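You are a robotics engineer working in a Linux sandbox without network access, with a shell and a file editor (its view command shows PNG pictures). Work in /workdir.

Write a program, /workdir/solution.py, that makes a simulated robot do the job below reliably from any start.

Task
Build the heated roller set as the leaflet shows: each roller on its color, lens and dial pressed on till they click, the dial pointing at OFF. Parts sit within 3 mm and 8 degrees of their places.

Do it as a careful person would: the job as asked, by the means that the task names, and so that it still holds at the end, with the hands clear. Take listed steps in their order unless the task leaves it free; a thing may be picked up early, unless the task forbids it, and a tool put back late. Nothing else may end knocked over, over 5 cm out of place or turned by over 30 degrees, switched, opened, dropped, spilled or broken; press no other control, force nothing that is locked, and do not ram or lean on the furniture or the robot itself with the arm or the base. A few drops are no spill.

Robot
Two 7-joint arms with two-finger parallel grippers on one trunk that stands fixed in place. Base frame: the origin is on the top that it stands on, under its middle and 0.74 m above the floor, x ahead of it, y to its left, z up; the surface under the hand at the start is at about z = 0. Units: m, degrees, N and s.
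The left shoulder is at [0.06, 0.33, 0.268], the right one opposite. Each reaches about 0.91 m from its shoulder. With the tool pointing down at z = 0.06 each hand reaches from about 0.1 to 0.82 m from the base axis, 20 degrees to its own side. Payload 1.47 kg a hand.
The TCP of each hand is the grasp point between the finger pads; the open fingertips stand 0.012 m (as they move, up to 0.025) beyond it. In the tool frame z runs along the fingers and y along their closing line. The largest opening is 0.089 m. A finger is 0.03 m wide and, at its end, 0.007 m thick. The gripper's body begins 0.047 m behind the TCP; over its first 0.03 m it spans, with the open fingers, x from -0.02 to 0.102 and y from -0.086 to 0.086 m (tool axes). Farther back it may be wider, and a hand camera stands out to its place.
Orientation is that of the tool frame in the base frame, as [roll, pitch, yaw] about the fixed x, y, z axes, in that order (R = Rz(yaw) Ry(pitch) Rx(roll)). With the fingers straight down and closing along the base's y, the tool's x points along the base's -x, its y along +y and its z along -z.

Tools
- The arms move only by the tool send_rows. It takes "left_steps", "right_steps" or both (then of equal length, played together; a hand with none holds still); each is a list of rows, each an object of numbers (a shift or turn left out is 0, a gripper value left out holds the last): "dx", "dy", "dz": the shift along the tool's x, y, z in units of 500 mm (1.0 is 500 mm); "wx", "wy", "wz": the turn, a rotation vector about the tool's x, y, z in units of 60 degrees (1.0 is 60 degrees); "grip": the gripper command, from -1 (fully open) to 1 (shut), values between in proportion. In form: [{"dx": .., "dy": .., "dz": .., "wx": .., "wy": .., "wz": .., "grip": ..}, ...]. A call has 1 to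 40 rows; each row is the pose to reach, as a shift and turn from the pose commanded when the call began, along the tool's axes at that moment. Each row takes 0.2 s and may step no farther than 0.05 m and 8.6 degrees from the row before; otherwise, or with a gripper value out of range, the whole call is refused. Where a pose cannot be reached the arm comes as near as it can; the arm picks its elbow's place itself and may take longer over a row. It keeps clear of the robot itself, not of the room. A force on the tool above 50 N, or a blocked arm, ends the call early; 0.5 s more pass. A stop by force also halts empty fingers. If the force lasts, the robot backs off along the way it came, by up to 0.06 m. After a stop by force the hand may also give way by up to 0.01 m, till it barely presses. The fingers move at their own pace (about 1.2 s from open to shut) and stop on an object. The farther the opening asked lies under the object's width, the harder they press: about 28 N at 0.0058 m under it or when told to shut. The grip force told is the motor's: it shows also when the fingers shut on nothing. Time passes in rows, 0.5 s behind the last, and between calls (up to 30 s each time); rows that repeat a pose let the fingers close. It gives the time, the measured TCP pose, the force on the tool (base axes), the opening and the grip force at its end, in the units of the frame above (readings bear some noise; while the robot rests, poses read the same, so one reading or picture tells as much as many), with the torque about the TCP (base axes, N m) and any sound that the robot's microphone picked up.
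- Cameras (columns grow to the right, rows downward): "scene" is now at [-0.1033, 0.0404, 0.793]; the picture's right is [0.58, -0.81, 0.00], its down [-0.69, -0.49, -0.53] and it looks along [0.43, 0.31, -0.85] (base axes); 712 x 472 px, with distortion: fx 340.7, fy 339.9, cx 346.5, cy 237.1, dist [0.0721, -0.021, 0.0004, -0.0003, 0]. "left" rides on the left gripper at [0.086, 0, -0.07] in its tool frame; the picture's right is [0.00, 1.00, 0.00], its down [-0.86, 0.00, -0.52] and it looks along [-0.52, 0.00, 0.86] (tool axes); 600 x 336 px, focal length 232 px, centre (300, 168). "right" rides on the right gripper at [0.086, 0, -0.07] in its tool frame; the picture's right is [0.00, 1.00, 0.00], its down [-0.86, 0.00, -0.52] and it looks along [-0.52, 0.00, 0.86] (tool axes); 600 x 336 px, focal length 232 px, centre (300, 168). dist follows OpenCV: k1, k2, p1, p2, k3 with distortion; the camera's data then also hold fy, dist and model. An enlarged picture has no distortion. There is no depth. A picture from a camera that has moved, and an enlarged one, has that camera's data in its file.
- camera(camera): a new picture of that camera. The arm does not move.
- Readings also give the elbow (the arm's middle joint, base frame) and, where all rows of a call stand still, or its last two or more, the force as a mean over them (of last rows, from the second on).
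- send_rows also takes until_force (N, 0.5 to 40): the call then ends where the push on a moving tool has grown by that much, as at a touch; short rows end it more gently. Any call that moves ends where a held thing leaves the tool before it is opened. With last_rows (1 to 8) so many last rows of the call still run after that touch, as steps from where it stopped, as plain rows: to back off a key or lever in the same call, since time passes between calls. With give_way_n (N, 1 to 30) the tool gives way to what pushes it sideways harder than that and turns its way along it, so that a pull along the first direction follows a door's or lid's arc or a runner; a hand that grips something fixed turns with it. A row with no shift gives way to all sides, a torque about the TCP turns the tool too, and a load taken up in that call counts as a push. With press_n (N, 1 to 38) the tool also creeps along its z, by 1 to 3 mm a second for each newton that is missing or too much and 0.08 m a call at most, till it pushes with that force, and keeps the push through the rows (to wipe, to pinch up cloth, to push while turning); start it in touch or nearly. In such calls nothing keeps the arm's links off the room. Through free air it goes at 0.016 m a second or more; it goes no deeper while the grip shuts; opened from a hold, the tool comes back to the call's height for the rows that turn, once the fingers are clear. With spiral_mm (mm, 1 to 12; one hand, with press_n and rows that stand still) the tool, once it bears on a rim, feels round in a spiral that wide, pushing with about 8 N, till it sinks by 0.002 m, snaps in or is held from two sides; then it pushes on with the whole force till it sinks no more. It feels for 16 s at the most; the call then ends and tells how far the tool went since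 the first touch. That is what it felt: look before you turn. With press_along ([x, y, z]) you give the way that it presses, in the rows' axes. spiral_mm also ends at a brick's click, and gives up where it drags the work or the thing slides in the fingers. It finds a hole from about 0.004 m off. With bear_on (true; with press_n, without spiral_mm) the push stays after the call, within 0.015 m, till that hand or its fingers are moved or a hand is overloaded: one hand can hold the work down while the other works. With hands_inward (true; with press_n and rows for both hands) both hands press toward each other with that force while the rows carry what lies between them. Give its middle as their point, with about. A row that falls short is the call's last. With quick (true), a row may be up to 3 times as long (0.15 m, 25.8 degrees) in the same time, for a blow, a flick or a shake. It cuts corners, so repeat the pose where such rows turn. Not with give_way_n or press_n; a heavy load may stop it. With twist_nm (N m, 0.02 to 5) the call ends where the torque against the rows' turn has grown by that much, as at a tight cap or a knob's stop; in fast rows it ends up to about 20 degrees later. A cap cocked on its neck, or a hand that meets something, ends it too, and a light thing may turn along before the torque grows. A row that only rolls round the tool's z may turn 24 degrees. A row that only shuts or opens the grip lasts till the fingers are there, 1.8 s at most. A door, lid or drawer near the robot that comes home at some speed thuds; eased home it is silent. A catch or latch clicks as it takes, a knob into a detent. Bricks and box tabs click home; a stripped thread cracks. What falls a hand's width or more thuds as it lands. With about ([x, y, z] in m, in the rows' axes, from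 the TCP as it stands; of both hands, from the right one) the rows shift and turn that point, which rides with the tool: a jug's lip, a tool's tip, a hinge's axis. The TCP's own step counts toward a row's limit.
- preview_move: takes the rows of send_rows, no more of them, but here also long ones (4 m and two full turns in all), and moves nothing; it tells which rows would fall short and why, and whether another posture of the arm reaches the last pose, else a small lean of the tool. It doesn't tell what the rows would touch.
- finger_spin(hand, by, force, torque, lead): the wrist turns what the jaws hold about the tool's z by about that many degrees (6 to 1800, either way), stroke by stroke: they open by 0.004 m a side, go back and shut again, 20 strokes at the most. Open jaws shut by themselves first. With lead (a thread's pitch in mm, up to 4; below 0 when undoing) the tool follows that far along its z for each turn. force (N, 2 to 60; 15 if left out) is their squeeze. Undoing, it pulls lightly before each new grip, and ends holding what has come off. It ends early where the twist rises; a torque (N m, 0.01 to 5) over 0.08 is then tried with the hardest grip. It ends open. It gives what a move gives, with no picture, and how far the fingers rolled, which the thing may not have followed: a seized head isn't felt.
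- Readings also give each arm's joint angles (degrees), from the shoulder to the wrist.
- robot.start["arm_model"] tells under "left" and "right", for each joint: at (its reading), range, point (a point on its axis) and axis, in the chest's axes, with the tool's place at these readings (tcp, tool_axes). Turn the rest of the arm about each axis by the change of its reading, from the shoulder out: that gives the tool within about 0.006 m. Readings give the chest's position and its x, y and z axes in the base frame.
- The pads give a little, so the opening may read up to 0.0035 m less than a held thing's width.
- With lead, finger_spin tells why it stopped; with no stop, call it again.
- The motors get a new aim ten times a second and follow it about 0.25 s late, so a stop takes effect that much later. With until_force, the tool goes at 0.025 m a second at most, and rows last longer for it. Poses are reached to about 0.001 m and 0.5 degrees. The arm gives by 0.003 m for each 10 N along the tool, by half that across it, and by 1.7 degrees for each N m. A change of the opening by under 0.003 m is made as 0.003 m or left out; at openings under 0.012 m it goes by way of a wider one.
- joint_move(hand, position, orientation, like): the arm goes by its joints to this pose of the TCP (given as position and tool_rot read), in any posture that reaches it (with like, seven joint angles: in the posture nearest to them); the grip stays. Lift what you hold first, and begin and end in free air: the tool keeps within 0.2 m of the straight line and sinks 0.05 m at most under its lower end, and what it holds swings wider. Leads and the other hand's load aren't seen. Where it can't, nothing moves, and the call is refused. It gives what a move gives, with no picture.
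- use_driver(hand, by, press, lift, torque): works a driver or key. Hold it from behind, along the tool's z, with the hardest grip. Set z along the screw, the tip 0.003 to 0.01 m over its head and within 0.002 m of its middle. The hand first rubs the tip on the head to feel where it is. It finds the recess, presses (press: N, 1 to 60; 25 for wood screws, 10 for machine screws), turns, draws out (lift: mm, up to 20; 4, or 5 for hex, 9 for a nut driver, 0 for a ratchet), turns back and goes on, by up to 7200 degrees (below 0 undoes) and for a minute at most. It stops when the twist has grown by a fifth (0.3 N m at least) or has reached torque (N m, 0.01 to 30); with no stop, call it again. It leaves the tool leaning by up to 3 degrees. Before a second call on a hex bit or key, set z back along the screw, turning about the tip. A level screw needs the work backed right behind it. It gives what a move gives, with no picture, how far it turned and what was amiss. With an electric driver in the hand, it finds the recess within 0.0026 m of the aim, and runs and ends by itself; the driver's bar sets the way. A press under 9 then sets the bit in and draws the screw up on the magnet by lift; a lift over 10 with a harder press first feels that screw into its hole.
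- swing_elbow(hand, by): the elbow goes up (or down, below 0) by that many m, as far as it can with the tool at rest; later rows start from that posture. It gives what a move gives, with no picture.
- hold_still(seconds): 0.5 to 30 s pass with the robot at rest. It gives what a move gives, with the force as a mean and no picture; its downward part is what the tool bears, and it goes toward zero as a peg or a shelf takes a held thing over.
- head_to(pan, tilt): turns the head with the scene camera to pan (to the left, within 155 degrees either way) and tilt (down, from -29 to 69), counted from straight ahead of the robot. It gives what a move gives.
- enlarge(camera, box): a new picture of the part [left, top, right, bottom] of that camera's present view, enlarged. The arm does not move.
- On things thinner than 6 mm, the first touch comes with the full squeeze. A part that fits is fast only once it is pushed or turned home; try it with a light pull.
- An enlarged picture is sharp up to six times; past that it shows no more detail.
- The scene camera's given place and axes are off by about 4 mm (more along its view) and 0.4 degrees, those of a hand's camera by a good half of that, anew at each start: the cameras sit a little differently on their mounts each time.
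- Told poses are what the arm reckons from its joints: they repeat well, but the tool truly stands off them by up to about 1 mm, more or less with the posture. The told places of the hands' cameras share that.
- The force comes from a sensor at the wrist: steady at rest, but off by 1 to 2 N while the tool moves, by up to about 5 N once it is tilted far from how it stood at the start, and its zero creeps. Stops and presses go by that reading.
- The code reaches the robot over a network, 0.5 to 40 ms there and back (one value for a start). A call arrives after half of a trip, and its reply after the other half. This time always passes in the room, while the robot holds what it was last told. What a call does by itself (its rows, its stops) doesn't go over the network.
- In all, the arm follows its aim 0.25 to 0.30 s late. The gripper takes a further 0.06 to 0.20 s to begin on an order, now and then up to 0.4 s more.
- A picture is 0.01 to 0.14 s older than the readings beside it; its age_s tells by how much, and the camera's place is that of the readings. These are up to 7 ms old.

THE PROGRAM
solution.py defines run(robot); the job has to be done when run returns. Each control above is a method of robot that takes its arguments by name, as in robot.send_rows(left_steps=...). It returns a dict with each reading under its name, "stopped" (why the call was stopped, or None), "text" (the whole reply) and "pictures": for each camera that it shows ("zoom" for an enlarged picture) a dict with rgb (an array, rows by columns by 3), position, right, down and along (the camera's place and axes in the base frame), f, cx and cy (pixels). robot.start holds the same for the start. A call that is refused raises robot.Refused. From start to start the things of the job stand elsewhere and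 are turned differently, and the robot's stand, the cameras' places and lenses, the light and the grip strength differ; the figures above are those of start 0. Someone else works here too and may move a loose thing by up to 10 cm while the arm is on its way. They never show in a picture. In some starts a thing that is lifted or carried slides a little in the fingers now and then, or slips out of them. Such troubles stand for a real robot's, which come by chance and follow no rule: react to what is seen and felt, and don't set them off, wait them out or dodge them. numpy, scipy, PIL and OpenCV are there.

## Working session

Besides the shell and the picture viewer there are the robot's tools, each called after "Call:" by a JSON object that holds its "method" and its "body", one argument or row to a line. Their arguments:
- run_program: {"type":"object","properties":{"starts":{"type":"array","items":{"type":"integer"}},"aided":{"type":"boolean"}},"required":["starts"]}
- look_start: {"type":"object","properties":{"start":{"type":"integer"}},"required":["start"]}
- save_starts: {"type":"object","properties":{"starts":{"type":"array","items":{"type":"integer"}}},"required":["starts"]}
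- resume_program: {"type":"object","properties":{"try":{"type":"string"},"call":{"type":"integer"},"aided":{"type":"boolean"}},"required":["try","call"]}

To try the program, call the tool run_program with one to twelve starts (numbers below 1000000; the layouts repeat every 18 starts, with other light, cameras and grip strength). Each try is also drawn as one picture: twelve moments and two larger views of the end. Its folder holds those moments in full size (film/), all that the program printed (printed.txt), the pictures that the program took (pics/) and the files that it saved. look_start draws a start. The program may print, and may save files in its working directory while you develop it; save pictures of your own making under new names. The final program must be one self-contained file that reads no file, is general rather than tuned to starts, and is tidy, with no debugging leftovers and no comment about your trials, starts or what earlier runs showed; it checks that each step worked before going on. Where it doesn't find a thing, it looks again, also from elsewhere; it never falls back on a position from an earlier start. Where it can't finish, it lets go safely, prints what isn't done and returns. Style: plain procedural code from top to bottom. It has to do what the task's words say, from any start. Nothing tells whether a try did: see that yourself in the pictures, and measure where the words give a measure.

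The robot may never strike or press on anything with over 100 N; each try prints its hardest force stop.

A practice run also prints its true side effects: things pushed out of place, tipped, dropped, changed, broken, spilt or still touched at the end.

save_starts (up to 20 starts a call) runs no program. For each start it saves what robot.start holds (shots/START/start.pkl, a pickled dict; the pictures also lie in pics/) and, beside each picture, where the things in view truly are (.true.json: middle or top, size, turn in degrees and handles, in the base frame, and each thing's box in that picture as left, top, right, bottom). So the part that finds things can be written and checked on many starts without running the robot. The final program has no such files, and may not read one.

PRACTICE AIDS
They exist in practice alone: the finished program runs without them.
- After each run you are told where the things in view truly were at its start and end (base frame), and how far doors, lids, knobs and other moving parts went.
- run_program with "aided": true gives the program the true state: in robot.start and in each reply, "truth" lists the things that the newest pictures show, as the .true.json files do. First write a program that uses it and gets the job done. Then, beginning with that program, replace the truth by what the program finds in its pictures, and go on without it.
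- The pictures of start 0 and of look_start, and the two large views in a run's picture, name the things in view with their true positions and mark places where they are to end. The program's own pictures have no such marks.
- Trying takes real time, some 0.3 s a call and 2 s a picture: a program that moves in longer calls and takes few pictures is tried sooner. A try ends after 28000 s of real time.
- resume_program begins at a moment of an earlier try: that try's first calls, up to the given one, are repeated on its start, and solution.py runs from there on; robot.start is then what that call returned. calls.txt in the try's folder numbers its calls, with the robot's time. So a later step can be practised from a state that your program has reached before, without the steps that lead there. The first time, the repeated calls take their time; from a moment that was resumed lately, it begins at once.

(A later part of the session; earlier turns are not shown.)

```bash
cd /workdir && cat src/20_robot.py src/30_move.py
```

```text
# ---------------------------------------------------------------------------
# The robot's shape and kinematics
# ---------------------------------------------------------------------------

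SIDE = {"left": 1, "right": -1}
SHOULDER = {hand: np.array([0.06, 0.33 * SIDE[hand], 0.268]) for hand in HANDS}
JOINT_LOW = np.array([-175, -116, -175, -3, -175, -95, -175.0])
JOINT_HIGH = np.array([175, 118, 175, 181, 175, 178, 175.0])
JOINT_LEVER = np.array([0.7, 0.7, 0.5, 0.55, 0.25, 0.3, 0.12])
WIDEST = 0.0889

# Joints, tool and links with all joints at zero, measured from the shoulder.
JOINT_POINTS = np.array([[0, 0, 0], [0, 0, 0], [0, 0, 0.293], [0.0525, 0, 0.293], [-0.025, 0, 0.6355],
                         [-0.025, 0, 0.6355], [-0.101, 0, 0.7325]])
TOOL_AT_ZERO = shift(-0.101, 0, 0.8823) @ turn("z", 180)
PEDESTAL = [rod((0, 0, -0.25), (0, 0, -0.1), 0.05), rod((0, 0, -0.1), (0, 0, 0), 0.058), drum(0.065, (-0.268, -0.255))]
LEFT_LINKS = {  # (radius, corner points) for each link; the right arm is its mirror image
    2: (0.048, [(0, 0.015, 0), (0, -0.08, 0), (0, -0.08, 0.115), (0, 0, 0.125), (0, 0, 0.2)]),
    3: (0.048, [(0, 0, 0.2), (0.0525, -0.005, 0.293), (0.0525, 0.07, 0.293)]),
    4: (0.044, [(0.0525, 0.07, 0.293), (-0.025, 0.07, 0.385), (-0.025, 0, 0.39), (-0.025, 0, 0.46)]),
    5: (0.041, [(-0.025, 0, 0.46), (-0.025, 0, 0.51), (-0.02, 0.03, 0.55), (-0.025, 0.055, 0.6355)]),
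    6: (0.042, [(-0.025, 0, 0.6355), (-0.101, 0, 0.63), (-0.101, 0, 0.7)]),
}
LINKS = {hand: {link: [rod(a, b, radius) for a, b in pairwise(np.array(points) * (1, SIDE[hand], 1))]
                for link, (radius, points) in LEFT_LINKS.items()} for hand in HANDS}
LINK_BALLS = {(hand, link): probes(LINKS[hand][link]) for hand in HANDS for link in LEFT_LINKS}
LINK_PACKS = {(hand, link): packed(LINKS[hand][link]) for hand in HANDS for link in LEFT_LINKS}
MAST = [drum(0.047, (0, 0.052)), drum(0.037, (0.05, 0.09)), block((-0.105, 0.075), (-0.028, 0.028), (0.088, 0.114)),
        block((-0.105, -0.03), (-0.042, 0.042), (0.088, 0.114)), rod((0, 0, 0.11), (-0.055, 0, 0.34), 0.024),
        rod((-0.055, 0, 0.34), (-0.14, 0, 0.74), 0.024), rod((-0.12, -0.04, 0.79), (-0.12, 0.04, 0.79), 0.08)]


def fingertip(opening):
    """How far the fingertips stand beyond the TCP at this opening."""
    return np.sqrt(0.055 ** 2 - (opening / 2 - 0.009) ** 2) - 0.031


def finger_solids(opening):
    tip, solids = fingertip(opening), []
    for side in (1, -1):
        y = side * (opening / 2 + np.array([0, 0.007, 0.0065, 0.012]))
        knuckle = (0, side * (0.041 + 0.4 * opening), tip - 0.076)
        solids += [block((-0.016, 0.016), y[:2], (tip - 0.011, tip)),
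                   block((-0.0095, 0.0095), y[[2, 2]], (tip - 0.036, tip - 0.016), skin=0.0065),
                   rod((0, y[3], tip - 0.046), knuckle, 0.013), rod(knuckle, (0, side * 0.04, -0.09), 0.012)]
    return solids


PALM = [block((-0.004, 0.004), (-0.024, 0.024), (-0.125, -0.075), skin=0.03), rod((0, 0, -0.14), (0, 0, -0.165), 0.046),
        rod((0.089, 0, -0.078), (0.095, 0, -0.088), 0.019), rod((0.035, 0, -0.122), (0.09, 0, -0.085), 0.009),
        block((-0.047, -0.04), (-0.009, 0.009), (-0.11, -0.09), skin=0.012)]
PALM_BALLS = probes(PALM)


def link_frames(hand, q):
    """For each posture: the frames of the pedestal (0) and the links (1 to 6), and the tool's pose (7)."""
    q = np.atleast_2d(q)
    frames = [pose(np.tile(SHOULDER[hand], (len(q), 1)))]
    for j, point in enumerate(JOINT_POINTS):
        step = turn("y", q[:, j]) if j % 2 else turn("z", -SIDE[hand] * q[:, j])
        step[:, :3, 3] = point - step[:, :3, :3] @ point
        frames.append(frames[-1] @ step)
    return frames[:7] + [frames[7] @ TOOL_AT_ZERO]


def postures(hand, tools, rolls=np.arange(-165, 166, 6.0)):
    """Joint angles that reach each tool pose: four for each angle of the last joint, NaN where there are none."""
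    sense = -SIDE[hand]
    upper, fore = JOINT_POINTS[3], JOINT_POINTS[4] - JOINT_POINTS[3]
    frame6 = (tools @ inv(TOOL_AT_ZERO))[:, None] @ shift(*JOINT_POINTS[6]) @ turn("z", -sense * rolls)
    wrist = apply(frame6, [JOINT_POINTS[5] - JOINT_POINTS[6]])[..., 0, :] - SHOULDER[hand]
    d = np.einsum("...ji,...j->...i", frame6[..., :3, :3], wrist)
    found = []
    with np.errstate(invalid="ignore"):
        bend = np.arccos((np.sum(d * d, -1) - upper @ upper - fore @ fore) / (2 * norm(upper) * norm(fore)))
        q4 = np.degrees(bend + np.arctan2(upper[0], upper[2]) - np.arctan2(fore[0], fore[2]))
        arm = turn("y", -q4)[..., :3, :3] @ upper + fore
        for branch in (1, -1):
            q6 = np.degrees(branch * np.arccos(arm[..., 2] / np.hypot(d[..., 0], d[..., 2]))
                            - np.arctan2(d[..., 0], d[..., 2]))
            d5 = (turn("y", q6)[..., :3, :3] @ d[..., None])[..., 0] * np.sign(arm[..., :1])
            q5 = -np.degrees(np.arctan2(d5[..., 1], d5[..., 0]))
            R = frame6 @ turn("y", -q6) @ turn("z", -q5) @ turn("y", -q4)
            for flip in (1, -1):
                q1 = np.degrees(np.arctan2(flip * R[..., 1, 2], flip * R[..., 0, 2]))
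                q3 = np.degrees(np.arctan2(flip * R[..., 2, 1], -flip * R[..., 2, 0]))
                found.append(np.stack([sense * q1, flip * lean_of(R), sense * q3, q4, sense * q5, wrap(q6),
                                       rolls + 0 * q4], -1))
    q = np.concatenate(found, 1)
    q[~well_defined(q)] = np.nan
    return q


def wrist_lean(q):
    """How far the line from the shoulder to the wrist leans from the upright (degrees)."""
    wrist = JOINT_POINTS[3] + turn("y", q[..., 3])[..., :3, :3] @ (JOINT_POINTS[4] - JOINT_POINTS[3])
    lift, swivel = np.radians(q[..., 1]), np.radians(q[..., 2])
    height = np.cos(lift) * wrist[..., 2] - np.sin(lift) * np.cos(swivel) * wrist[..., 0]
    return np.degrees(np.arccos(np.clip(height / norm(wrist, axis=-1), -1, 1)))


def well_defined(q):
    """Inside the joints' ranges, off the postures in which two joints line up, and with the wrist bent its usual way."""
    inside = np.all((q > JOINT_LOW + 5) & (q < JOINT_HIGH - 5), -1)
    return inside & (np.abs(q[..., 1]) > 8) & (q[..., 1] > -70) & (q[..., 5] > 12) & (q[..., 3] > 35) & (wrist_lean(q) > 20)


def arm_solids(hand, q=None):
    """The arm as it stands, or as it would in the posture q."""
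    frames = link_frames(hand, joints(hand) if q is None else q)
    T = tool(hand) if q is None else frames[7][0]
    solids = moved(frames[0][0], PEDESTAL) + moved(T, PALM + finger_solids(now[hand + "_opening"]))
    return solids + [solid for link in LEFT_LINKS for solid in moved(frames[link][0], LINKS[hand][link])]


def arm_clearance(hand, q, pack, hand_balls):
    """How far the links stay from the obstacles, and the whole arm from itself; the hand's own room isn't counted."""
    frames = link_frames(hand, q)
    base = packed(moved(pose(SHOULDER[hand]), PEDESTAL))
    around = [clearance(frames[link], LINK_BALLS[hand, link], pack) for link in LEFT_LINKS]
    within = []
    for link, balls, others in ((5, LINK_BALLS[hand, 5], (2,)), (6, LINK_BALLS[hand, 6], (2,)), (7, hand_balls, (2, 3, 4, 5))):
        within.append(clearance(frames[link], balls, base))
        within += [clearance(inv(frames[k]) @ frames[link], balls, LINK_PACKS[hand, k]) + 0.01 * (k == 5) for k in others]
    return np.minimum(np.min(around, 0) - 0.005, np.min(within, 0) + 0.008)


# ---------------------------------------------------------------------------
# Moving
# ---------------------------------------------------------------------------

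TRAVEL_FLOOR = block((-2, 2), (-2, 2), (-1, 0.055))
PARKED = {"left": np.array([-20, -32, 0, 108, 0, 100, 0.0]), "right": np.array([-15, -40, 0, 125, 0, 90, 0.0])}
PLAY = 0.010          # how much wider than a part the fingers open
dice = np.random.default_rng(0)


def note(reply):
    """Keep the readings of a reply, and let held and seated parts follow what carries them."""
    now.update({key: value for key, value in reply.items() if key.startswith(HANDS)})
    for part in parts:
        if part["hand"]:
            part["T"] = tool(part["hand"]) @ part["in_hand"]
        elif part["seated"]:
            part["T"] = None if parts[0]["T"] is None else seat_of(part)
    for sound in re.findall("snap|click|pop", str(reply.get("heard"))):
        now["clicked"] = sound != "pop"
    return reply


def call(name, **arguments):
    try:
        return note(getattr(now["robot"], name)(**arguments))
    except now["robot"].Refused as reason:
        raise Refusal(f"{name} was refused: {reason}") from reason


def tool(hand):
    return pose(now[hand + "_position"], Rotation.from_euler("xyz", now[hand + "_tool_rot"], degrees=True).as_matrix())


def joints(hand):
    return np.array(now[hand + "_joint angles"], float)


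def held_by(hand):
    return next((part for part in parts if part["hand"] == hand), None)


def seat_of(part):
    return parts[0]["T"] @ part["seat"]


def lose(part):
    part.update(hand=None, last=part["T"], T=None)
    note({})


def solids_of(part):
    return moved(part["T"], MODELS[part["kind"]]["solids"])


def things(without=()):
    """The solids of the room and of all parts whose place is known."""
    known = [part for part in parts if part["T"] is not None and not any(part is other for other in without)]
    return [solid for group in list(room.values()) + list(map(solids_of, known)) for solid in group]


def open_hand(width):
    """Balls that fill a hand whose fingers stand ready for a part of this width."""
    return probes(PALM + finger_solids(width + PLAY))


def hand_balls(hand):
    part = held_by(hand)
    load = moved(part["in_hand"], MODELS[part["kind"]]["solids"]) if part else []
    return probes(PALM + finger_solids(now[hand + "_opening"]) + load)


def effort(a, b):
    """A measure of how long the way between two postures takes."""
    step = np.abs(a - b)
    return step.max(-1) + 0.2 * step[..., :6].sum(-1)


def strain(q):
    """A price for postures that leave the arm little room to make corrections."""
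    near_end = np.maximum(25 - np.minimum(q - JOINT_LOW, JOINT_HIGH - q), 0).sum(-1)
    lined_up = np.maximum((16, 55, 30) - np.abs(q[..., [1, 3, 5]]), 0).sum(-1)
    return 4 * near_end + 3 * lined_up + 0.4 * np.abs(q[..., [2, 4]]).sum(-1)


def reach(hand, tools, back, balls, part=None, cargo=(), margin=0.001, other=None):
    """The price of reaching each tool pose straight from `back` (a shift) away, inf where there is no way, and the
    best posture to hover in. The hand may touch the part, and the links must keep off the cargo. The other arm
    counts as parked unless its solids are given."""
    back = np.broadcast_to(back, (len(tools), 3))
    other_arm = other or arm_solids(OTHER[hand], PARKED[OTHER[hand]])
    solids = things([part]) + other_arm
    pack, other_pack = packed(solids), packed(other_arm)
    price, best = np.full(len(tools), np.inf), np.full((len(tools), 7), np.nan)
    left = np.nonzero(apply(tools, balls[:, :3])[..., 2].min(1) > 0.0005)[0]
    hand_room, arm_gap = np.ones((2, len(tools)))
    for share in (0, 0.1, 0.25, 0.5, 0.75, 1):
        on_way = pose(share * back[left]) @ tools[left]
        free = clearance(on_way, balls, pack)
        arm_gap[left] = np.minimum(arm_gap[left], clearance(on_way, balls, other_pack))
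        hand_room[left] = np.minimum(hand_room[left], free if share else 1)
        left = left[free > margin]
    low, high = postures(hand, tools[left]), postures(hand, pose(back[left]) @ tools[left])
    k, j = np.nonzero(np.abs(low - high).max(-1) < 50)
    low, high, k = low[k, j], high[k, j], left[k]
    cost = 0.4 * effort(high, joints(hand)) + strain(low) + strain(high) / 2 + 30000 * np.maximum(0.008 - hand_room[k], 0)
    cost += 20000 * np.maximum(0.028 - arm_gap[k], 0) * (other is None)
    for shunned in now[hand + " dead ends"]:
        cost += 600 * (np.abs(high - shunned)[:, :6].max(1) < 25)
    pack = packed(solids + list(cargo) + [TRAVEL_FLOOR])
    for some in np.array_split(np.argsort(cost), len(k) // 150 + 1):
        some = some[cost[some] < price[k[some]]]
        if len(some):
            arm_room = np.minimum(*[arm_clearance(hand, q[some], pack, balls) for q in (low, high)])
            total = np.where(arm_room > 0.008, cost[some] + 8000 * np.maximum(0.03 - arm_room, 0), np.inf)
            for i, value in zip(some, total):
                if value < price[k[i]]:
                    price[k[i]], best[k[i]] = value, high[i]
    return price, best


def dead_end(hand, goal, words):
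    """The trouble to raise for a posture that was not reached; later plans shun that posture."""
    now[hand + " dead ends"].append(goal)
    return Trouble(f"the {hand} arm {words}")


def route(hand, goal, refused):
    """Postures that lead, by straight moves of the joints, from the present one to the goal."""
    pack, balls = packed(things([held_by(hand)]) + arm_solids(OTHER[hand]) + [TRAVEL_FLOOR]), hand_balls(hand)
    ends = np.array([joints(hand), goal])

    def room_at(q):
        return np.minimum(arm_clearance(hand, q, pack, balls), clearance(link_frames(hand, q)[7], balls, pack))

    def free(q):
        away = np.maximum(np.abs(q[:, None] - ends).max(-1) - 15, 0)
        return room_at(q) >= np.minimum((room_at_ends - 0.003 + 0.0003 * away).min(1), margin)

    def passable(a, b):
        if any(np.abs(np.array([a, b]) - move).max() < 3 for move in refused):
            return False
        share = np.linspace(0, 1, int(np.radians(np.abs(b - a)) @ JOINT_LEVER / 0.03) + 3)[:, None]
        q = a + share * (b - a)
        p = link_frames(hand, q)[7][:, :3, 3]
        direct = norm(p - p[0] - share * (p[-1] - p[0]), axis=1).max() < 0.18 and p[:, 2].min() > min(p[0, 2], p[-1, 2]) - 0.04
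        locked = a[1] * b[1] < 0 and abs(abs(q[np.argmin(np.abs(q[:, 1])), 2]) - 90) < 28
        regular = not locked and wrist_lean(q).min() > min(17, wrist_lean(a) - 1)
        return direct and regular and free(q[::4]).all() and free(q).all()

    room_at_ends = room_at(ends)
    if room_at_ends[1] < -0.002:
        raise dead_end(hand, goal, "has no room where it was to go")
    for count, margin in ((0, 0.02), (200, 0.02), (400, 0.014), (900, 0.009)):
        nodes = ends[0] + (ends[1] - ends[0]) * dice.uniform(-0.3, 1.3, (count, 1)).clip(0, 1)
        nodes += dice.normal(size=(count, 7)) * dice.choice((12, 25, 50), (count, 1))
        nodes = nodes[well_defined(nodes)]
        nodes = np.vstack([ends, nodes[free(nodes)] if len(nodes) else nodes])
        cost, tried = effort(nodes[:, None], nodes) + 50, set()
        for _ in range(count + 1):
            total, before = dijkstra(cost, indices=0, return_predecessors=True)
            if np.isinf(total[1]):
                break
            path = [1]
            while path[0]:
                path.insert(0, before[path[0]])
            for a, b in pairwise(path):
                if (a, b) not in tried and not passable(nodes[a], nodes[b]):
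                    cost[a, b] = cost[b, a] = 0
                    break
                tried.add((a, b))
            else:
                return nodes[path[1:]]
    raise dead_end(hand, goal, "found no free way")


def travel(hand, goal):
    """Take the arm through free air to this posture."""
    refused, now[hand + " way out"] = [], UP
    for _ in range(10):
        for q in route(hand, goal, refused):
            T, move = link_frames(hand, q)[7][0], np.array([joints(hand), q])
            angles = Rotation.from_matrix(T[:3, :3]).as_euler("xyz", degrees=True)
            try:
                reply = call("joint_move", hand=hand, position=T[:3, 3].tolist(), orientation=angles.tolist(), like=q.tolist())
            except Refusal:
                refused.append(move)
                break
            check_hold(hand, reply)
            if reply["stopped"]:
                raise Trouble(f"the {hand} arm was stopped on its way: {reply['stopped']}")
            if np.abs(joints(hand) - q).max() > 12:
                break
        else:
            return check_hold(hand, call("hold_still", seconds=0.5))
    raise dead_end(hand, goal, "did not follow its way")


def park(hand):
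    if np.abs(joints(hand) - PARKED[hand])[:6].max() > 12:
        travel(hand, PARKED[hand])


def go(hand, goal):
    """Travel to a posture, with the other arm out of the way."""
    park(OTHER[hand])
    travel(hand, goal)


def check_hold(hand, reply):
    """Notice it when the held part has left the fingers."""
    part = held_by(hand)
    if part and reply["stopped"]:
        call("hold_still", seconds=1.0)
    if part and now[hand + "_opening"] < max(part["width"] - 0.007, 0.0012):
        lose(part)
        raise Trouble(f"the {part['name']} is no longer between the fingers")
    return reply


def rows_between(start, goal, step=0.04):
    change = inv(start) @ goal
    move, spin = change[:3, 3], Rotation.from_matrix(change[:3, :3]).as_rotvec(degrees=True)
    count = int(min(40, max(1, np.ceil(norm(move) / step), np.ceil(norm(spin) / 6))))
    whole = np.concatenate([move / 0.5, spin / 60])
    return [dict(zip(("dx", "dy", "dz", "wx", "wy", "wz"), (whole * k / count).tolist())) for k in range(1, count + 1)]


def slide(hand, goal, step=0.02, **options):
    """Move the tool in a straight line."""
    return check_hold(hand, call("send_rows", **{hand + "_steps": rows_between(tool(hand), goal, step)}, **options))


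def set_opening(hand, opening):
    return call("send_rows", **{hand + "_steps": [{"grip": float(np.clip(1 - 2 * opening / WIDEST, -1, 1))}]})
```

```bash
cd /workdir && cat src/40_see.py src/45_find.py
```

```text
# ---------------------------------------------------------------------------
# Pictures, and fitting models to them
# ---------------------------------------------------------------------------

NOMINAL_MOUNT = shift(0.086, 0, -0.07) @ turn("y", -31.16) @ turn("z", 90)
HAND_PICTURE = np.array([600, 336])
HAND_FOCUS = 232.3


def make_view(shot, T):
    """A picture with its camera's pose and its colour gradients."""
    rgb = cv2.GaussianBlur(shot["rgb"].astype(np.float32), (0, 0), 0.8)
    gx, gy = cv2.Sobel(rgb, -1, 1, 0) / 8, cv2.Sobel(rgb, -1, 0, 1) / 8
    tensor = np.dstack([(gx * gx).sum(2), (gx * gy).sum(2), (gy * gy).sum(2)])
    grain = np.sqrt(np.percentile(tensor[::4, ::4, 0] + tensor[::4, ::4, 2], 40))
    return {"rgb": rgb, "tensor": tensor, "faint": 0.8 + 1.5 * grain, "T": T, "f": shot["f"],
            "centre": np.array([shot["cx"], shot["cy"]]) - 0.5, "solids": [], "maps": {}}


def project(view, points):
    """The pixel of each point; points behind the camera land far outside the picture."""
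    c = (points - view["T"][:3, 3]) @ view["T"][:3, :3]
    uv = c[..., :2] / np.maximum(c[..., 2:], 0.01) * view["f"] + view["centre"]
    return np.where(c[..., 2:] > 0.01, uv, -1e4)


def at_height(view, uv, z):
    """Where the rays through these pixels meet the level plane at z."""
    xy = (np.asarray(uv, float) - view["centre"]) / view["f"]
    rays = np.concatenate([xy, np.ones_like(xy[..., :1])], -1) @ view["T"][:3, :3].T
    return view["T"][:3, 3] + rays * (z - view["T"][2, 3]) / np.minimum(rays[..., 2:], -1e-6)


def in_picture(view, uv, border=3):
    height, width = view["rgb"].shape[:2]
    return (uv[..., 0] > border) & (uv[..., 0] < width - 1 - border) & (uv[..., 1] > border) & (uv[..., 1] < height - 1 - border)


def pixel_size(view, points):
    return np.maximum((points - view["T"][:3, 3]) @ view["T"][:3, 2], 0.01) / view["f"]


def sample(image, uv):
    """The image's values at these pixels; zero outside it."""
    count = uv.size // 2
    grid = np.resize(uv.astype(np.float32), (count // 2048 + 1, 2048, 2))
    values = cv2.remap(image, grid, None, cv2.INTER_LINEAR)
    return values.reshape((-1,) + image.shape[2:])[:count].reshape(uv.shape[:-1] + image.shape[2:])


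def hidden(view, points, solids, margin):
    """Which of the points lie behind one of the solids, or within the margin of doing so."""
    if not len(points) or not solids:
        return np.zeros(len(points), bool)
    eye, pack, middle = view["T"][:3, 3], packed(solids), points.mean(0)
    spread = norm(points - middle, axis=1).max()
    near = distances(np.linspace(middle, eye, 30), pack).min(1) < spread + 0.015
    length = norm(eye - points, axis=1)
    steps = np.concatenate([[0, 0.001, 0.002, 0.004, 0.007], np.arange(0.011, length.max(), 0.008)])
    way = points + np.minimum(steps[:, None] / length, 1 - 0.04 / length)[..., None] * (eye - points)
    depth = distances(way.reshape(-1, 3), pack, near).reshape(-1, len(steps), len(points))
    return np.any(depth.min(1) < np.clip(depth[:, 0], -0.003, margin) - 0.0004, 0)


def outline(model, T, view, spacing=6):
    """Points and directions, in the model's frame, along those of its edges that the view shows."""
    points, directions = [np.zeros((0, 3))], [np.zeros((0, 3))]
    for piece in model["pieces"]:
        uv = project(view, apply(T, piece))
        if uv.min() > -1e4:
            order = cv2.convexHull(uv.astype(np.float32), returnPoints=False)[:, 0]
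            order = np.append(order, order[0])
            way = np.append(0, np.cumsum(norm(np.diff(uv[order], axis=0), axis=1)))
            at = (np.arange(int(way[-1] / spacing) + 3) + 0.5) / (int(way[-1] / spacing) + 3) * way[-1]
            k = np.clip(np.searchsorted(way, at) - 1, 0, len(order) - 2)
            side = piece[order[k + 1]] - piece[order[k]]
            points.append(piece[order[k]] + side * ((at - way[k]) / np.maximum(way[k + 1] - way[k], 1e-9))[:, None])
            directions.append(unit(side))
    points, directions = np.vstack(points), np.vstack(directions)
    keep = np.nonzero(in_picture(view, project(view, apply(T, points))))[0]
    keep = keep[::len(keep) // 700 + 1]
    keep = keep[~hidden(view, apply(T, points[keep]), moved(T, model["solids"]), 0)]
    keep = keep[~hidden(view, apply(T, points[keep]), view["solids"], 0.002)]
    return points[keep], directions[keep]


def edge_normals(view, T, points, directions):
    uv = project(view, apply(T, points))
    along = unit(project(view, apply(T, points + 0.001 * directions)) - uv)
    return uv, along[..., ::-1] * (1, -1)


def edge_score(view, poses, points, directions, slack):
    """For each pose, the sum over the points of how well an edge runs their way within `slack` metres."""
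    blur = int(np.clip(round(0.6 * slack / np.median(pixel_size(view, poses[:, :3, 3]))), 1, 12))
    if blur not in view["maps"]:
        xx, xy, yy = np.moveaxis(view["tensor"], 2, 0)
        field = np.dstack([xx - yy, 2 * xy]) / (xx + yy + (2 * view["faint"]) ** 2)[..., None]
        view["maps"][blur] = cv2.GaussianBlur(field, (0, 0), blur) * max(1, 0.6 * blur)
    uv, n = edge_normals(view, poses, points, directions)
    field = sample(view["maps"][blur], uv)
    return np.clip(field[..., 0] * (n[..., 0] ** 2 - n[..., 1] ** 2) + field[..., 1] * 2 * n[..., 0] * n[..., 1], -0.3, 1).sum(-1)


def nearest_edges(view, uv, normals, reach_px):
    """How far along its normal each point's likeliest edge lies (pixels), and how much it is to be trusted."""
    steps = np.arange(-np.ceil(reach_px.max()) - 1, np.ceil(reach_px.max()) + 1.1, 0.5)
    xx, xy, yy = np.moveaxis(sample(view["tensor"], uv[:, None] + steps[:, None] * normals[:, None]), 2, 0)
    nx, ny = normals[:, :1], normals[:, 1:]
    across = xx * nx * nx + 2 * xy * nx * ny + yy * ny * ny
    strength = np.sqrt(np.maximum(across - 3 * (xx + yy - across), 0))
    before, here, after = strength[:, :-2], strength[:, 1:-1], strength[:, 2:]
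    peak = (here >= before) & (here > after) & (here > view["faint"])
    merit = peak * np.sqrt(here) * np.exp(-2 * (steps[1:-1] / reach_px[:, None]) ** 2)
    rows, k = np.arange(len(uv)), merit.argmax(1)
    a, b, c = before[rows, k], here[rows, k], after[rows, k]
    offset = steps[1:-1][k] + 0.25 * (a - c) / np.minimum(a - 2 * b + c, -1e-6)
    return offset, peak[rows, k] * b / (b + 4 * view["faint"])


def refine(model, T, views, frame, spread, reach_m=0.002):
    """Pull the model's edges onto those in the views. `spread` tells how far T may be off along and about
    the axes of `frame` (metres, degrees). Gives the pose and the share of the model's edges that were found."""
    spread = np.concatenate([spread[:3], np.radians(spread[3:])])
    total, change = np.zeros(6), np.eye(4)
    for count, share in enumerate((1, 1, 0.6, 0.6, 0.35, 0.35, 0.2, 0.2)):
        if count in (0, 4):
            outlines = [outline(model, T, view) for view in views]
        pivot = change @ frame
        system, push, found, expected = np.diag(spread ** -2.0), -total / spread ** 2, 0, 0
        for view, (points, directions) in zip(views, outlines):
            if len(points):
                uv, normals = edge_normals(view, T, points, directions)
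                world = apply(T, points)
                size = pixel_size(view, world)
                reach_px = np.clip(share * reach_m / size, 2.5, 25)
                offset, trust = nearest_edges(view, uv, normals, reach_px)
                slope = np.stack([np.sum((project(view, world + 1e-5 * axis) - uv) * normals, 1) / 1e-5
                                  for axis in pivot[:3, :3].T], 1)
                jacobian = np.hstack([slope, np.cross(apply(inv(pivot), world), slope)])
                weight = trust / (1 + (3 * offset / reach_px) ** 2) ** 2 * 60 / (len(points) + 60)
                system += jacobian.T @ (weight[:, None] * jacobian)
                push += jacobian.T @ (weight * offset)
                found += np.sum((trust > 0) & (np.abs(offset) < 0.8 + 0.00012 / size))
                expected += len(points)
        step = np.linalg.solve(system, push)
        total += step
        move = pivot @ pose(step[:3], Rotation.from_rotvec(step[3:]).as_matrix()) @ inv(pivot)
        T, change = move @ T, move @ change
    return T, found / (expected + 10)


def grid(*axes):
    return [axis.ravel() for axis in np.meshgrid(*axes, indexing="ij")]


def around(limit, step):
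    return np.arange(-round(limit / step), round(limit / step) + 1) * step


def finger_model(openings):
    """The edges of the fingers that a hand's camera sees against the room."""
    pieces = []
    for opening, side in zip(*grid(openings, (1, -1))):
        tip, half = fingertip(opening), opening / 2 + 0.00009
        lines = [((-0.011, half, tip), (0.011, half, tip)), ((-0.01458, half, tip - 0.005), (-0.01458, half, tip - 0.034)),
                 ((0.01611, half + 0.00687, tip - 0.004), (0.01611, half + 0.00687, tip - 0.011)),
                 ((0.0155, half + 0.003, tip - 0.00055), (0.0155, half + 0.0055, tip - 0.00055))]
        pieces += [np.array(line) * (1, side, 1) for line in lines]
    return {"pieces": pieces, "solids": []}


def mount_from_fingers(shots, openings):
    """Where the camera really sits on its hand, from pictures of the fingers."""
    model, views = finger_model(openings), [make_view(shot, NOMINAL_MOUNT) for shot in shots]
    for view in views:
        darkest = cv2.erode(view["rgb"].mean(2), np.ones((9, 9)))
        view["tensor"] *= (darkest < 2 * np.percentile(darkest, 10) + 15)[..., None]
        view["faint"] *= 3
    poses = shift(*grid(*[around(0.007, 0.0007)] * 3))
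    score = sum(edge_score(view, poses, *outline(model, np.eye(4), view, 12), 0.0007) for view in views)
    fits = [refine(model, poses[k], views, poses[k] @ NOMINAL_MOUNT, (0.003,) * 3 + (0.2,) * 3, 0.001)
            for k in np.argsort(-score)[:4]]
    T, support = max(fits, key=lambda fit: fit[1])
    return inv(T) @ NOMINAL_MOUNT, support


# ---------------------------------------------------------------------------
# Finding things by their colours and edges
# ---------------------------------------------------------------------------

SURE = 0.6            # the least belief in a new sighting
LIKELY = 0.4          # and in one of a thing that is expected there
BALL = unit(np.array(grid(*[(-1, 0, 1)] * 3)).T)


def silhouette(view, solids):
    """Which pixels the solids cover."""
    covered = np.zeros(view["rgb"].shape[:2], np.uint8)
    for solid in solids:
        balls = probes([solid])
        balls = balls[norm(balls[:, :3] - view["T"][:3, 3], axis=1) > balls[:, 3] + 0.015]
        uv = project(view, balls[:, None, :3] + (balls[:, 3, None, None] + 0.001) * BALL).reshape(-1, 2)
        if len(uv) and np.any(uv[:, 0] > -1e4):
            cv2.fillConvexPoly(covered, cv2.convexHull(uv[uv[:, 0] > -1e4].astype(np.int32)), 1)
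    return covered > 0


def paint(view, white):
    """Note for each pixel which colours it shows, as bits; zero where the robot is in the way."""
    hsv = cv2.cvtColor((view["rgb"] / white).astype(np.float32), cv2.COLOR_RGB2HSV)
    flags = np.full(hsv.shape[:2], 1 << len(COLOURS), np.uint16)
    for bit, ranges in enumerate(COLOURS.values()):
        for hue, depth, light in ranges:
            match = ((hsv[..., 0] - hue[0]) % 360 <= hue[1] - hue[0]) & (hsv[..., 1] >= depth[0]) & (hsv[..., 1] <= depth[1])
            flags[match & (hsv[..., 2] >= light[0]) & (hsv[..., 2] <= light[1])] |= 1 << bit
    view["flags"] = flags * ~silhouette(view, view["robot"])


def shows(flags, colour):
    return (flags >> list(COLOURS).index(colour)) & 1 > 0


def marks_in(model, view):
    """The halos count only in a view that has been cleared of other things of the same colour."""
    return model["marks"] + (model.get("halos", []) if "cleared" in view else [])


def colour_votes(model, poses, view, behind=None):
    """For each pose and mark: how many of the mark's points the view shows, and how many of them in its colour."""
    seen, right = [], []
    for colour, points, normals in marks_in(model, view):
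        world = apply(poses, points)
        uv = project(view, world)
        facing = np.sum(np.atleast_2d(normals) @ np.swapaxes(poses[:, :3, :3], 1, 2) * unit(view["T"][:3, 3] - world), -1)
        faces = np.abs(facing) < 0.3 if colour.startswith("round") else (facing > 0.25) | ~np.any(normals)
        shown = in_picture(view, uv, 0) & faces
        if behind:
            shown[shown] = ~hidden(view, world[shown], behind, 0.001)
        u, v = np.moveaxis(np.where(shown[..., None], uv + 0.5, 0).astype(int), -1, 0)
        flags = view["flags"][v, u] * shown
        match = shows(flags, colour.split()[-1]) != (" " in colour)
        seen.append(np.sum(flags > 0, 1))
        right.append(np.sum((flags > 0) & match, 1))
    return np.array([seen, right], float)


def colour_score(model, poses, views, exact=False):
    """How well the colours agree with each pose, from 0 to 1; a mark that no view shows counts as undecided."""
    seen, right = sum(colour_votes(model, poses, view, exact and view["solids"]) for view in views)
    weight = np.minimum(seen / np.array([[min(len(points), 4)] for _, points, _ in marks_in(model, views[0])]), 1)
    share = (right + 0.1) / (seen + 0.6)
    return np.exp((np.sum(weight * np.log(0.1 + 0.9 * share), 0) - 0.3) / (weight.sum(0) + 0.01) + 0.3 / len(seen))


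def pointer_offset(T, views):
    """How far the dial's pointer, the brightest line on its top, is turned from where this pose has it."""
    angles = np.arange(-180, 180, 3)
    lines, contrast = apply(T @ turn("z", angles), spots((0,), (4.5, 6.5, 8.5, 10.5), 17.3)), np.zeros(len(angles))
    for view in views:
        if T[:3, 2] @ unit(view["T"][:3, 3] - lines[0, 0]) > 0.4:
            light = sample(view["rgb"], project(view, lines)).min((1, 2)) + 10
            contrast += (light / np.median(light) - 1) / pixel_size(view, lines[0, 0])
    peak = contrast > max(contrast.max() / 2, 0.35 / min(pixel_size(view, lines[0, 0]) for view in views))
    best = angles[np.argmax(contrast)]
    offsets = wrap(angles[peak] - best)
    return wrap(best + offsets.mean()) if len(offsets) and np.abs(offsets).max() < 25 else 0


def fit(kind, T, views, frame, span, spread, spread_axes=None):
    """The best pose near T. It is sought within `span` (x and y in metres, degrees) in the x-y plane of `frame`, then
    refined within `spread`, in the same axes or others. Gives the pose and the share of the thing's edges found."""
    model, span, first = MODELS[kind], np.array(span), T
    spread_axes = frame if spread_axes is None else spread_axes
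    while True:
        x, y, angle = grid(*[around(limit, limit / 4) if limit else [0] for limit in span])
        moves = frame @ flat_pose(x, y, 0, angle)
        poses = moves @ inv(frame) @ T
        outlines = [outline(model, T, view, 10) for view in views]
        edges = sum(edge_score(view, poses, *lines, span[:2].max() / 4) for view, lines in zip(views, outlines) if len(lines[0]))
        best = np.argmax(edges / (sum(len(points) for points, _ in outlines) + 1) + 0.3 * colour_score(model, poses, views))
        T, frame, span = poses[best], moves[best], span / 3
        if span[:2].max() < 0.002 and np.radians(span[2]) * model["size"] < 0.003:
            break
    T, support = refine(model, T, views, T @ inv(first) @ spread_axes, spread)
    spin = pointer_offset(T, views) if kind == "dial" else 0
    if abs(spin) > 5:
        return refine(model, T @ turn("z", spin), views, T @ inv(first) @ spread_axes, spread)
    return T, support


def fit_resting(kind, T, views, reach_m):
    """Fit a thing that stands or lies within about `reach_m` of T."""
    model = MODELS[kind]
    upright = abs(T[2, 2]) > 0.7
    angle = 0 if upright and not model["period"] else min(np.degrees(reach_m / model["size"]) * 1.5, 45)
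    spread = (0.003, 0.003, 0.004, 3, 3, 3) if kind == "deck" else (0.003, 0.003, 0.0006, 0.25, 0.25, 5)
    return fit(kind, T, views, pose(middle_of(kind, T)), (reach_m, reach_m, angle), spread)


def fit_fallen(kind, T, views, reach_m):
    """Fit a thing that may lie or lean in any way within about `reach_m` of T; this takes views from several sides."""
    for share in (1, 0.4):
        for plane in (turn("x", 90), turn("y", 90), np.eye(4)):
            span = share * np.array([reach_m, reach_m, 22])
            T, support = fit(kind, T, views, T @ pose(MODELS[kind]["middle"]) @ plane, span, (0.003,) * 3 + (5,) * 3)
    return right_way_round(kind, T, views), support


def right_way_round(kind, T, views):
    """A roller has the same outline end for end, but only its cap has a dot."""
    if kind not in ROLLERS:
        return T
    ends = {"marks": MODELS[kind]["marks"][2:]}
    seen, right = sum(colour_votes(ends, T[None], view, view["solids"]) for view in views).sum((1, 2))
    return T @ flipped(62) if seen - right > right + 2 else T


def belief(kind, T, support, views):
    """How well colours and edges together bear out this pose, from 0 to 1."""
    return colour_score(MODELS[kind], T[None], views, True)[0] * min(1, support / 0.45)


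def confirmed(kind, T, support, views):
    """True if the views show a thing that is expected at this pose; clear edges will do where shade spoils its colours."""
    return support > 0.55 or belief(kind, T, support, views) > LIKELY


def middle_of(kind, T):
    return apply(T, [MODELS[kind]["middle"]])[..., 0, :]


def fallen_rests(kind):
    """The ways a fallen part may lie or lean, up to the top of the heater's rollers."""
    model = MODELS[kind]
    tilts = turn("y", np.arange(0, 181, 30))
    if kind in WIDE:
        tilts = np.concatenate([turn("y", (0, -15, 15, -30, 30)), turn("x", (-15, 15, -30, 30))])
    tilts = tilts @ pose(-model["middle"])
    tilts = pose(-UP * apply(tilts, np.vstack(model["pieces"]))[..., 2:].min(1)) @ tilts
    return (shift(z=np.arange(0, 0.115, np.clip(model["size"] / 4, 0.006, 0.014)))[:, None] @ tilts).reshape(-1, 4, 4)


def free_of(kind, poses, taken, depth):
    """Which poses leave the thing less than `depth` inside the taken solids."""
    if not taken or not MODELS[kind]["solids"]:
        return np.ones(len(poses), bool)
    return clearance(poses, probes(MODELS[kind]["solids"]), packed(taken), 0) > -depth


def guesses(kind, views, area, taken, fallen):
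    """Poses in the area (x range, y range) whose colours agree with the views, best first."""
    model = MODELS[kind]
    step = np.clip(model["size"] / (6 if fallen else 8), 0.0025, 0.01)
    xs, ys = np.arange(*area[0], step), np.arange(*area[1], step)
    places = shift(*grid(xs, ys, [0]))
    colour, points, _ = model["marks"][0]
    poses = []
    for rest in fallen_rests(kind) if fallen else model["rests"][:1]:
        key = apply(rest, points).mean(0)
        lead = {"marks": [(colour, key[None] * UP, np.zeros(3))]}
        hits = sum(colour_votes(lead, places, view)[1, 0] for view in views).reshape(len(xs), len(ys))
        cells = 2 * int((norm(key[:2]) + model["size"] / 4 * (not fallen)) / step) + 1
        near = places[cv2.dilate(hits, np.ones((cells, cells))).ravel() > fallen * max(1, len(views) / 2 - 1)]
        if taken and len(near):
            near = near[clearance(near, np.array([[0, 0, key[2] if fallen else 0.003, 0]]), packed(taken), 0.002) > 0.001]
        period = 360 if abs(rest[2, 2]) < 0.99 else model["period"]
        yaws = np.linspace(0, period, int(np.radians(period) * model["size"] / step / 2) + 1, endpoint=False)
        yaws = yaws if model["yaws"] is None else model["yaws"]
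        poses.append((near[:, None] @ turn("z", yaws) @ rest).reshape(-1, 4, 4))
    poses = np.concatenate(poses)
    score = np.concatenate([colour_score(model, some, views) for some in np.array_split(poses, len(poses) // 10000 + 1)])
    order = np.argsort(4 * middle_of(kind, poses)[:, 2] - score)[:20000]
    poses = poses[order[score[order] > 0.3]]
    return poses[free_of(kind, poses, taken, 0.004 + step)], step


def search(kind, views, area, count, taken=(), fallen=False):
    """Up to `count` sightings (score, pose) of this kind, best first. `taken` are solids where it cannot be."""
    model = MODELS[kind]
    poses, step = guesses(kind, views, area, taken, fallen)
    fits = []
    while len(poses) and len(fits) < 3 * count + (3 if any(score > SURE for score, _ in fits) else 9):
        T, support = (fit_fallen if fallen else fit_resting)(kind, poses[0], views, 1.5 * step)
        fits.append((belief(kind, T, support, views) * free_of(kind, T[None], taken, 0.005)[0], T))
        apart = norm(middle_of(kind, poses) - middle_of(kind, poses[0]), axis=1)
        axis = 0 if kind == "heater" else 2
        turned = poses[:, :3, axis] @ poses[0, :3, axis] < (0.8 if fallen else 0.3)
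        poses = poses[(apart > 0.5 * model["size"]) | turned]
    sightings = []
    for score, T in sorted(fits, key=lambda found: -found[0]):
        if all(norm(middle_of(kind, T) - middle_of(kind, other)) > 0.6 * model["size"] for _, other in sightings):
            sightings.append((score, T))
    return sightings[:count]
```

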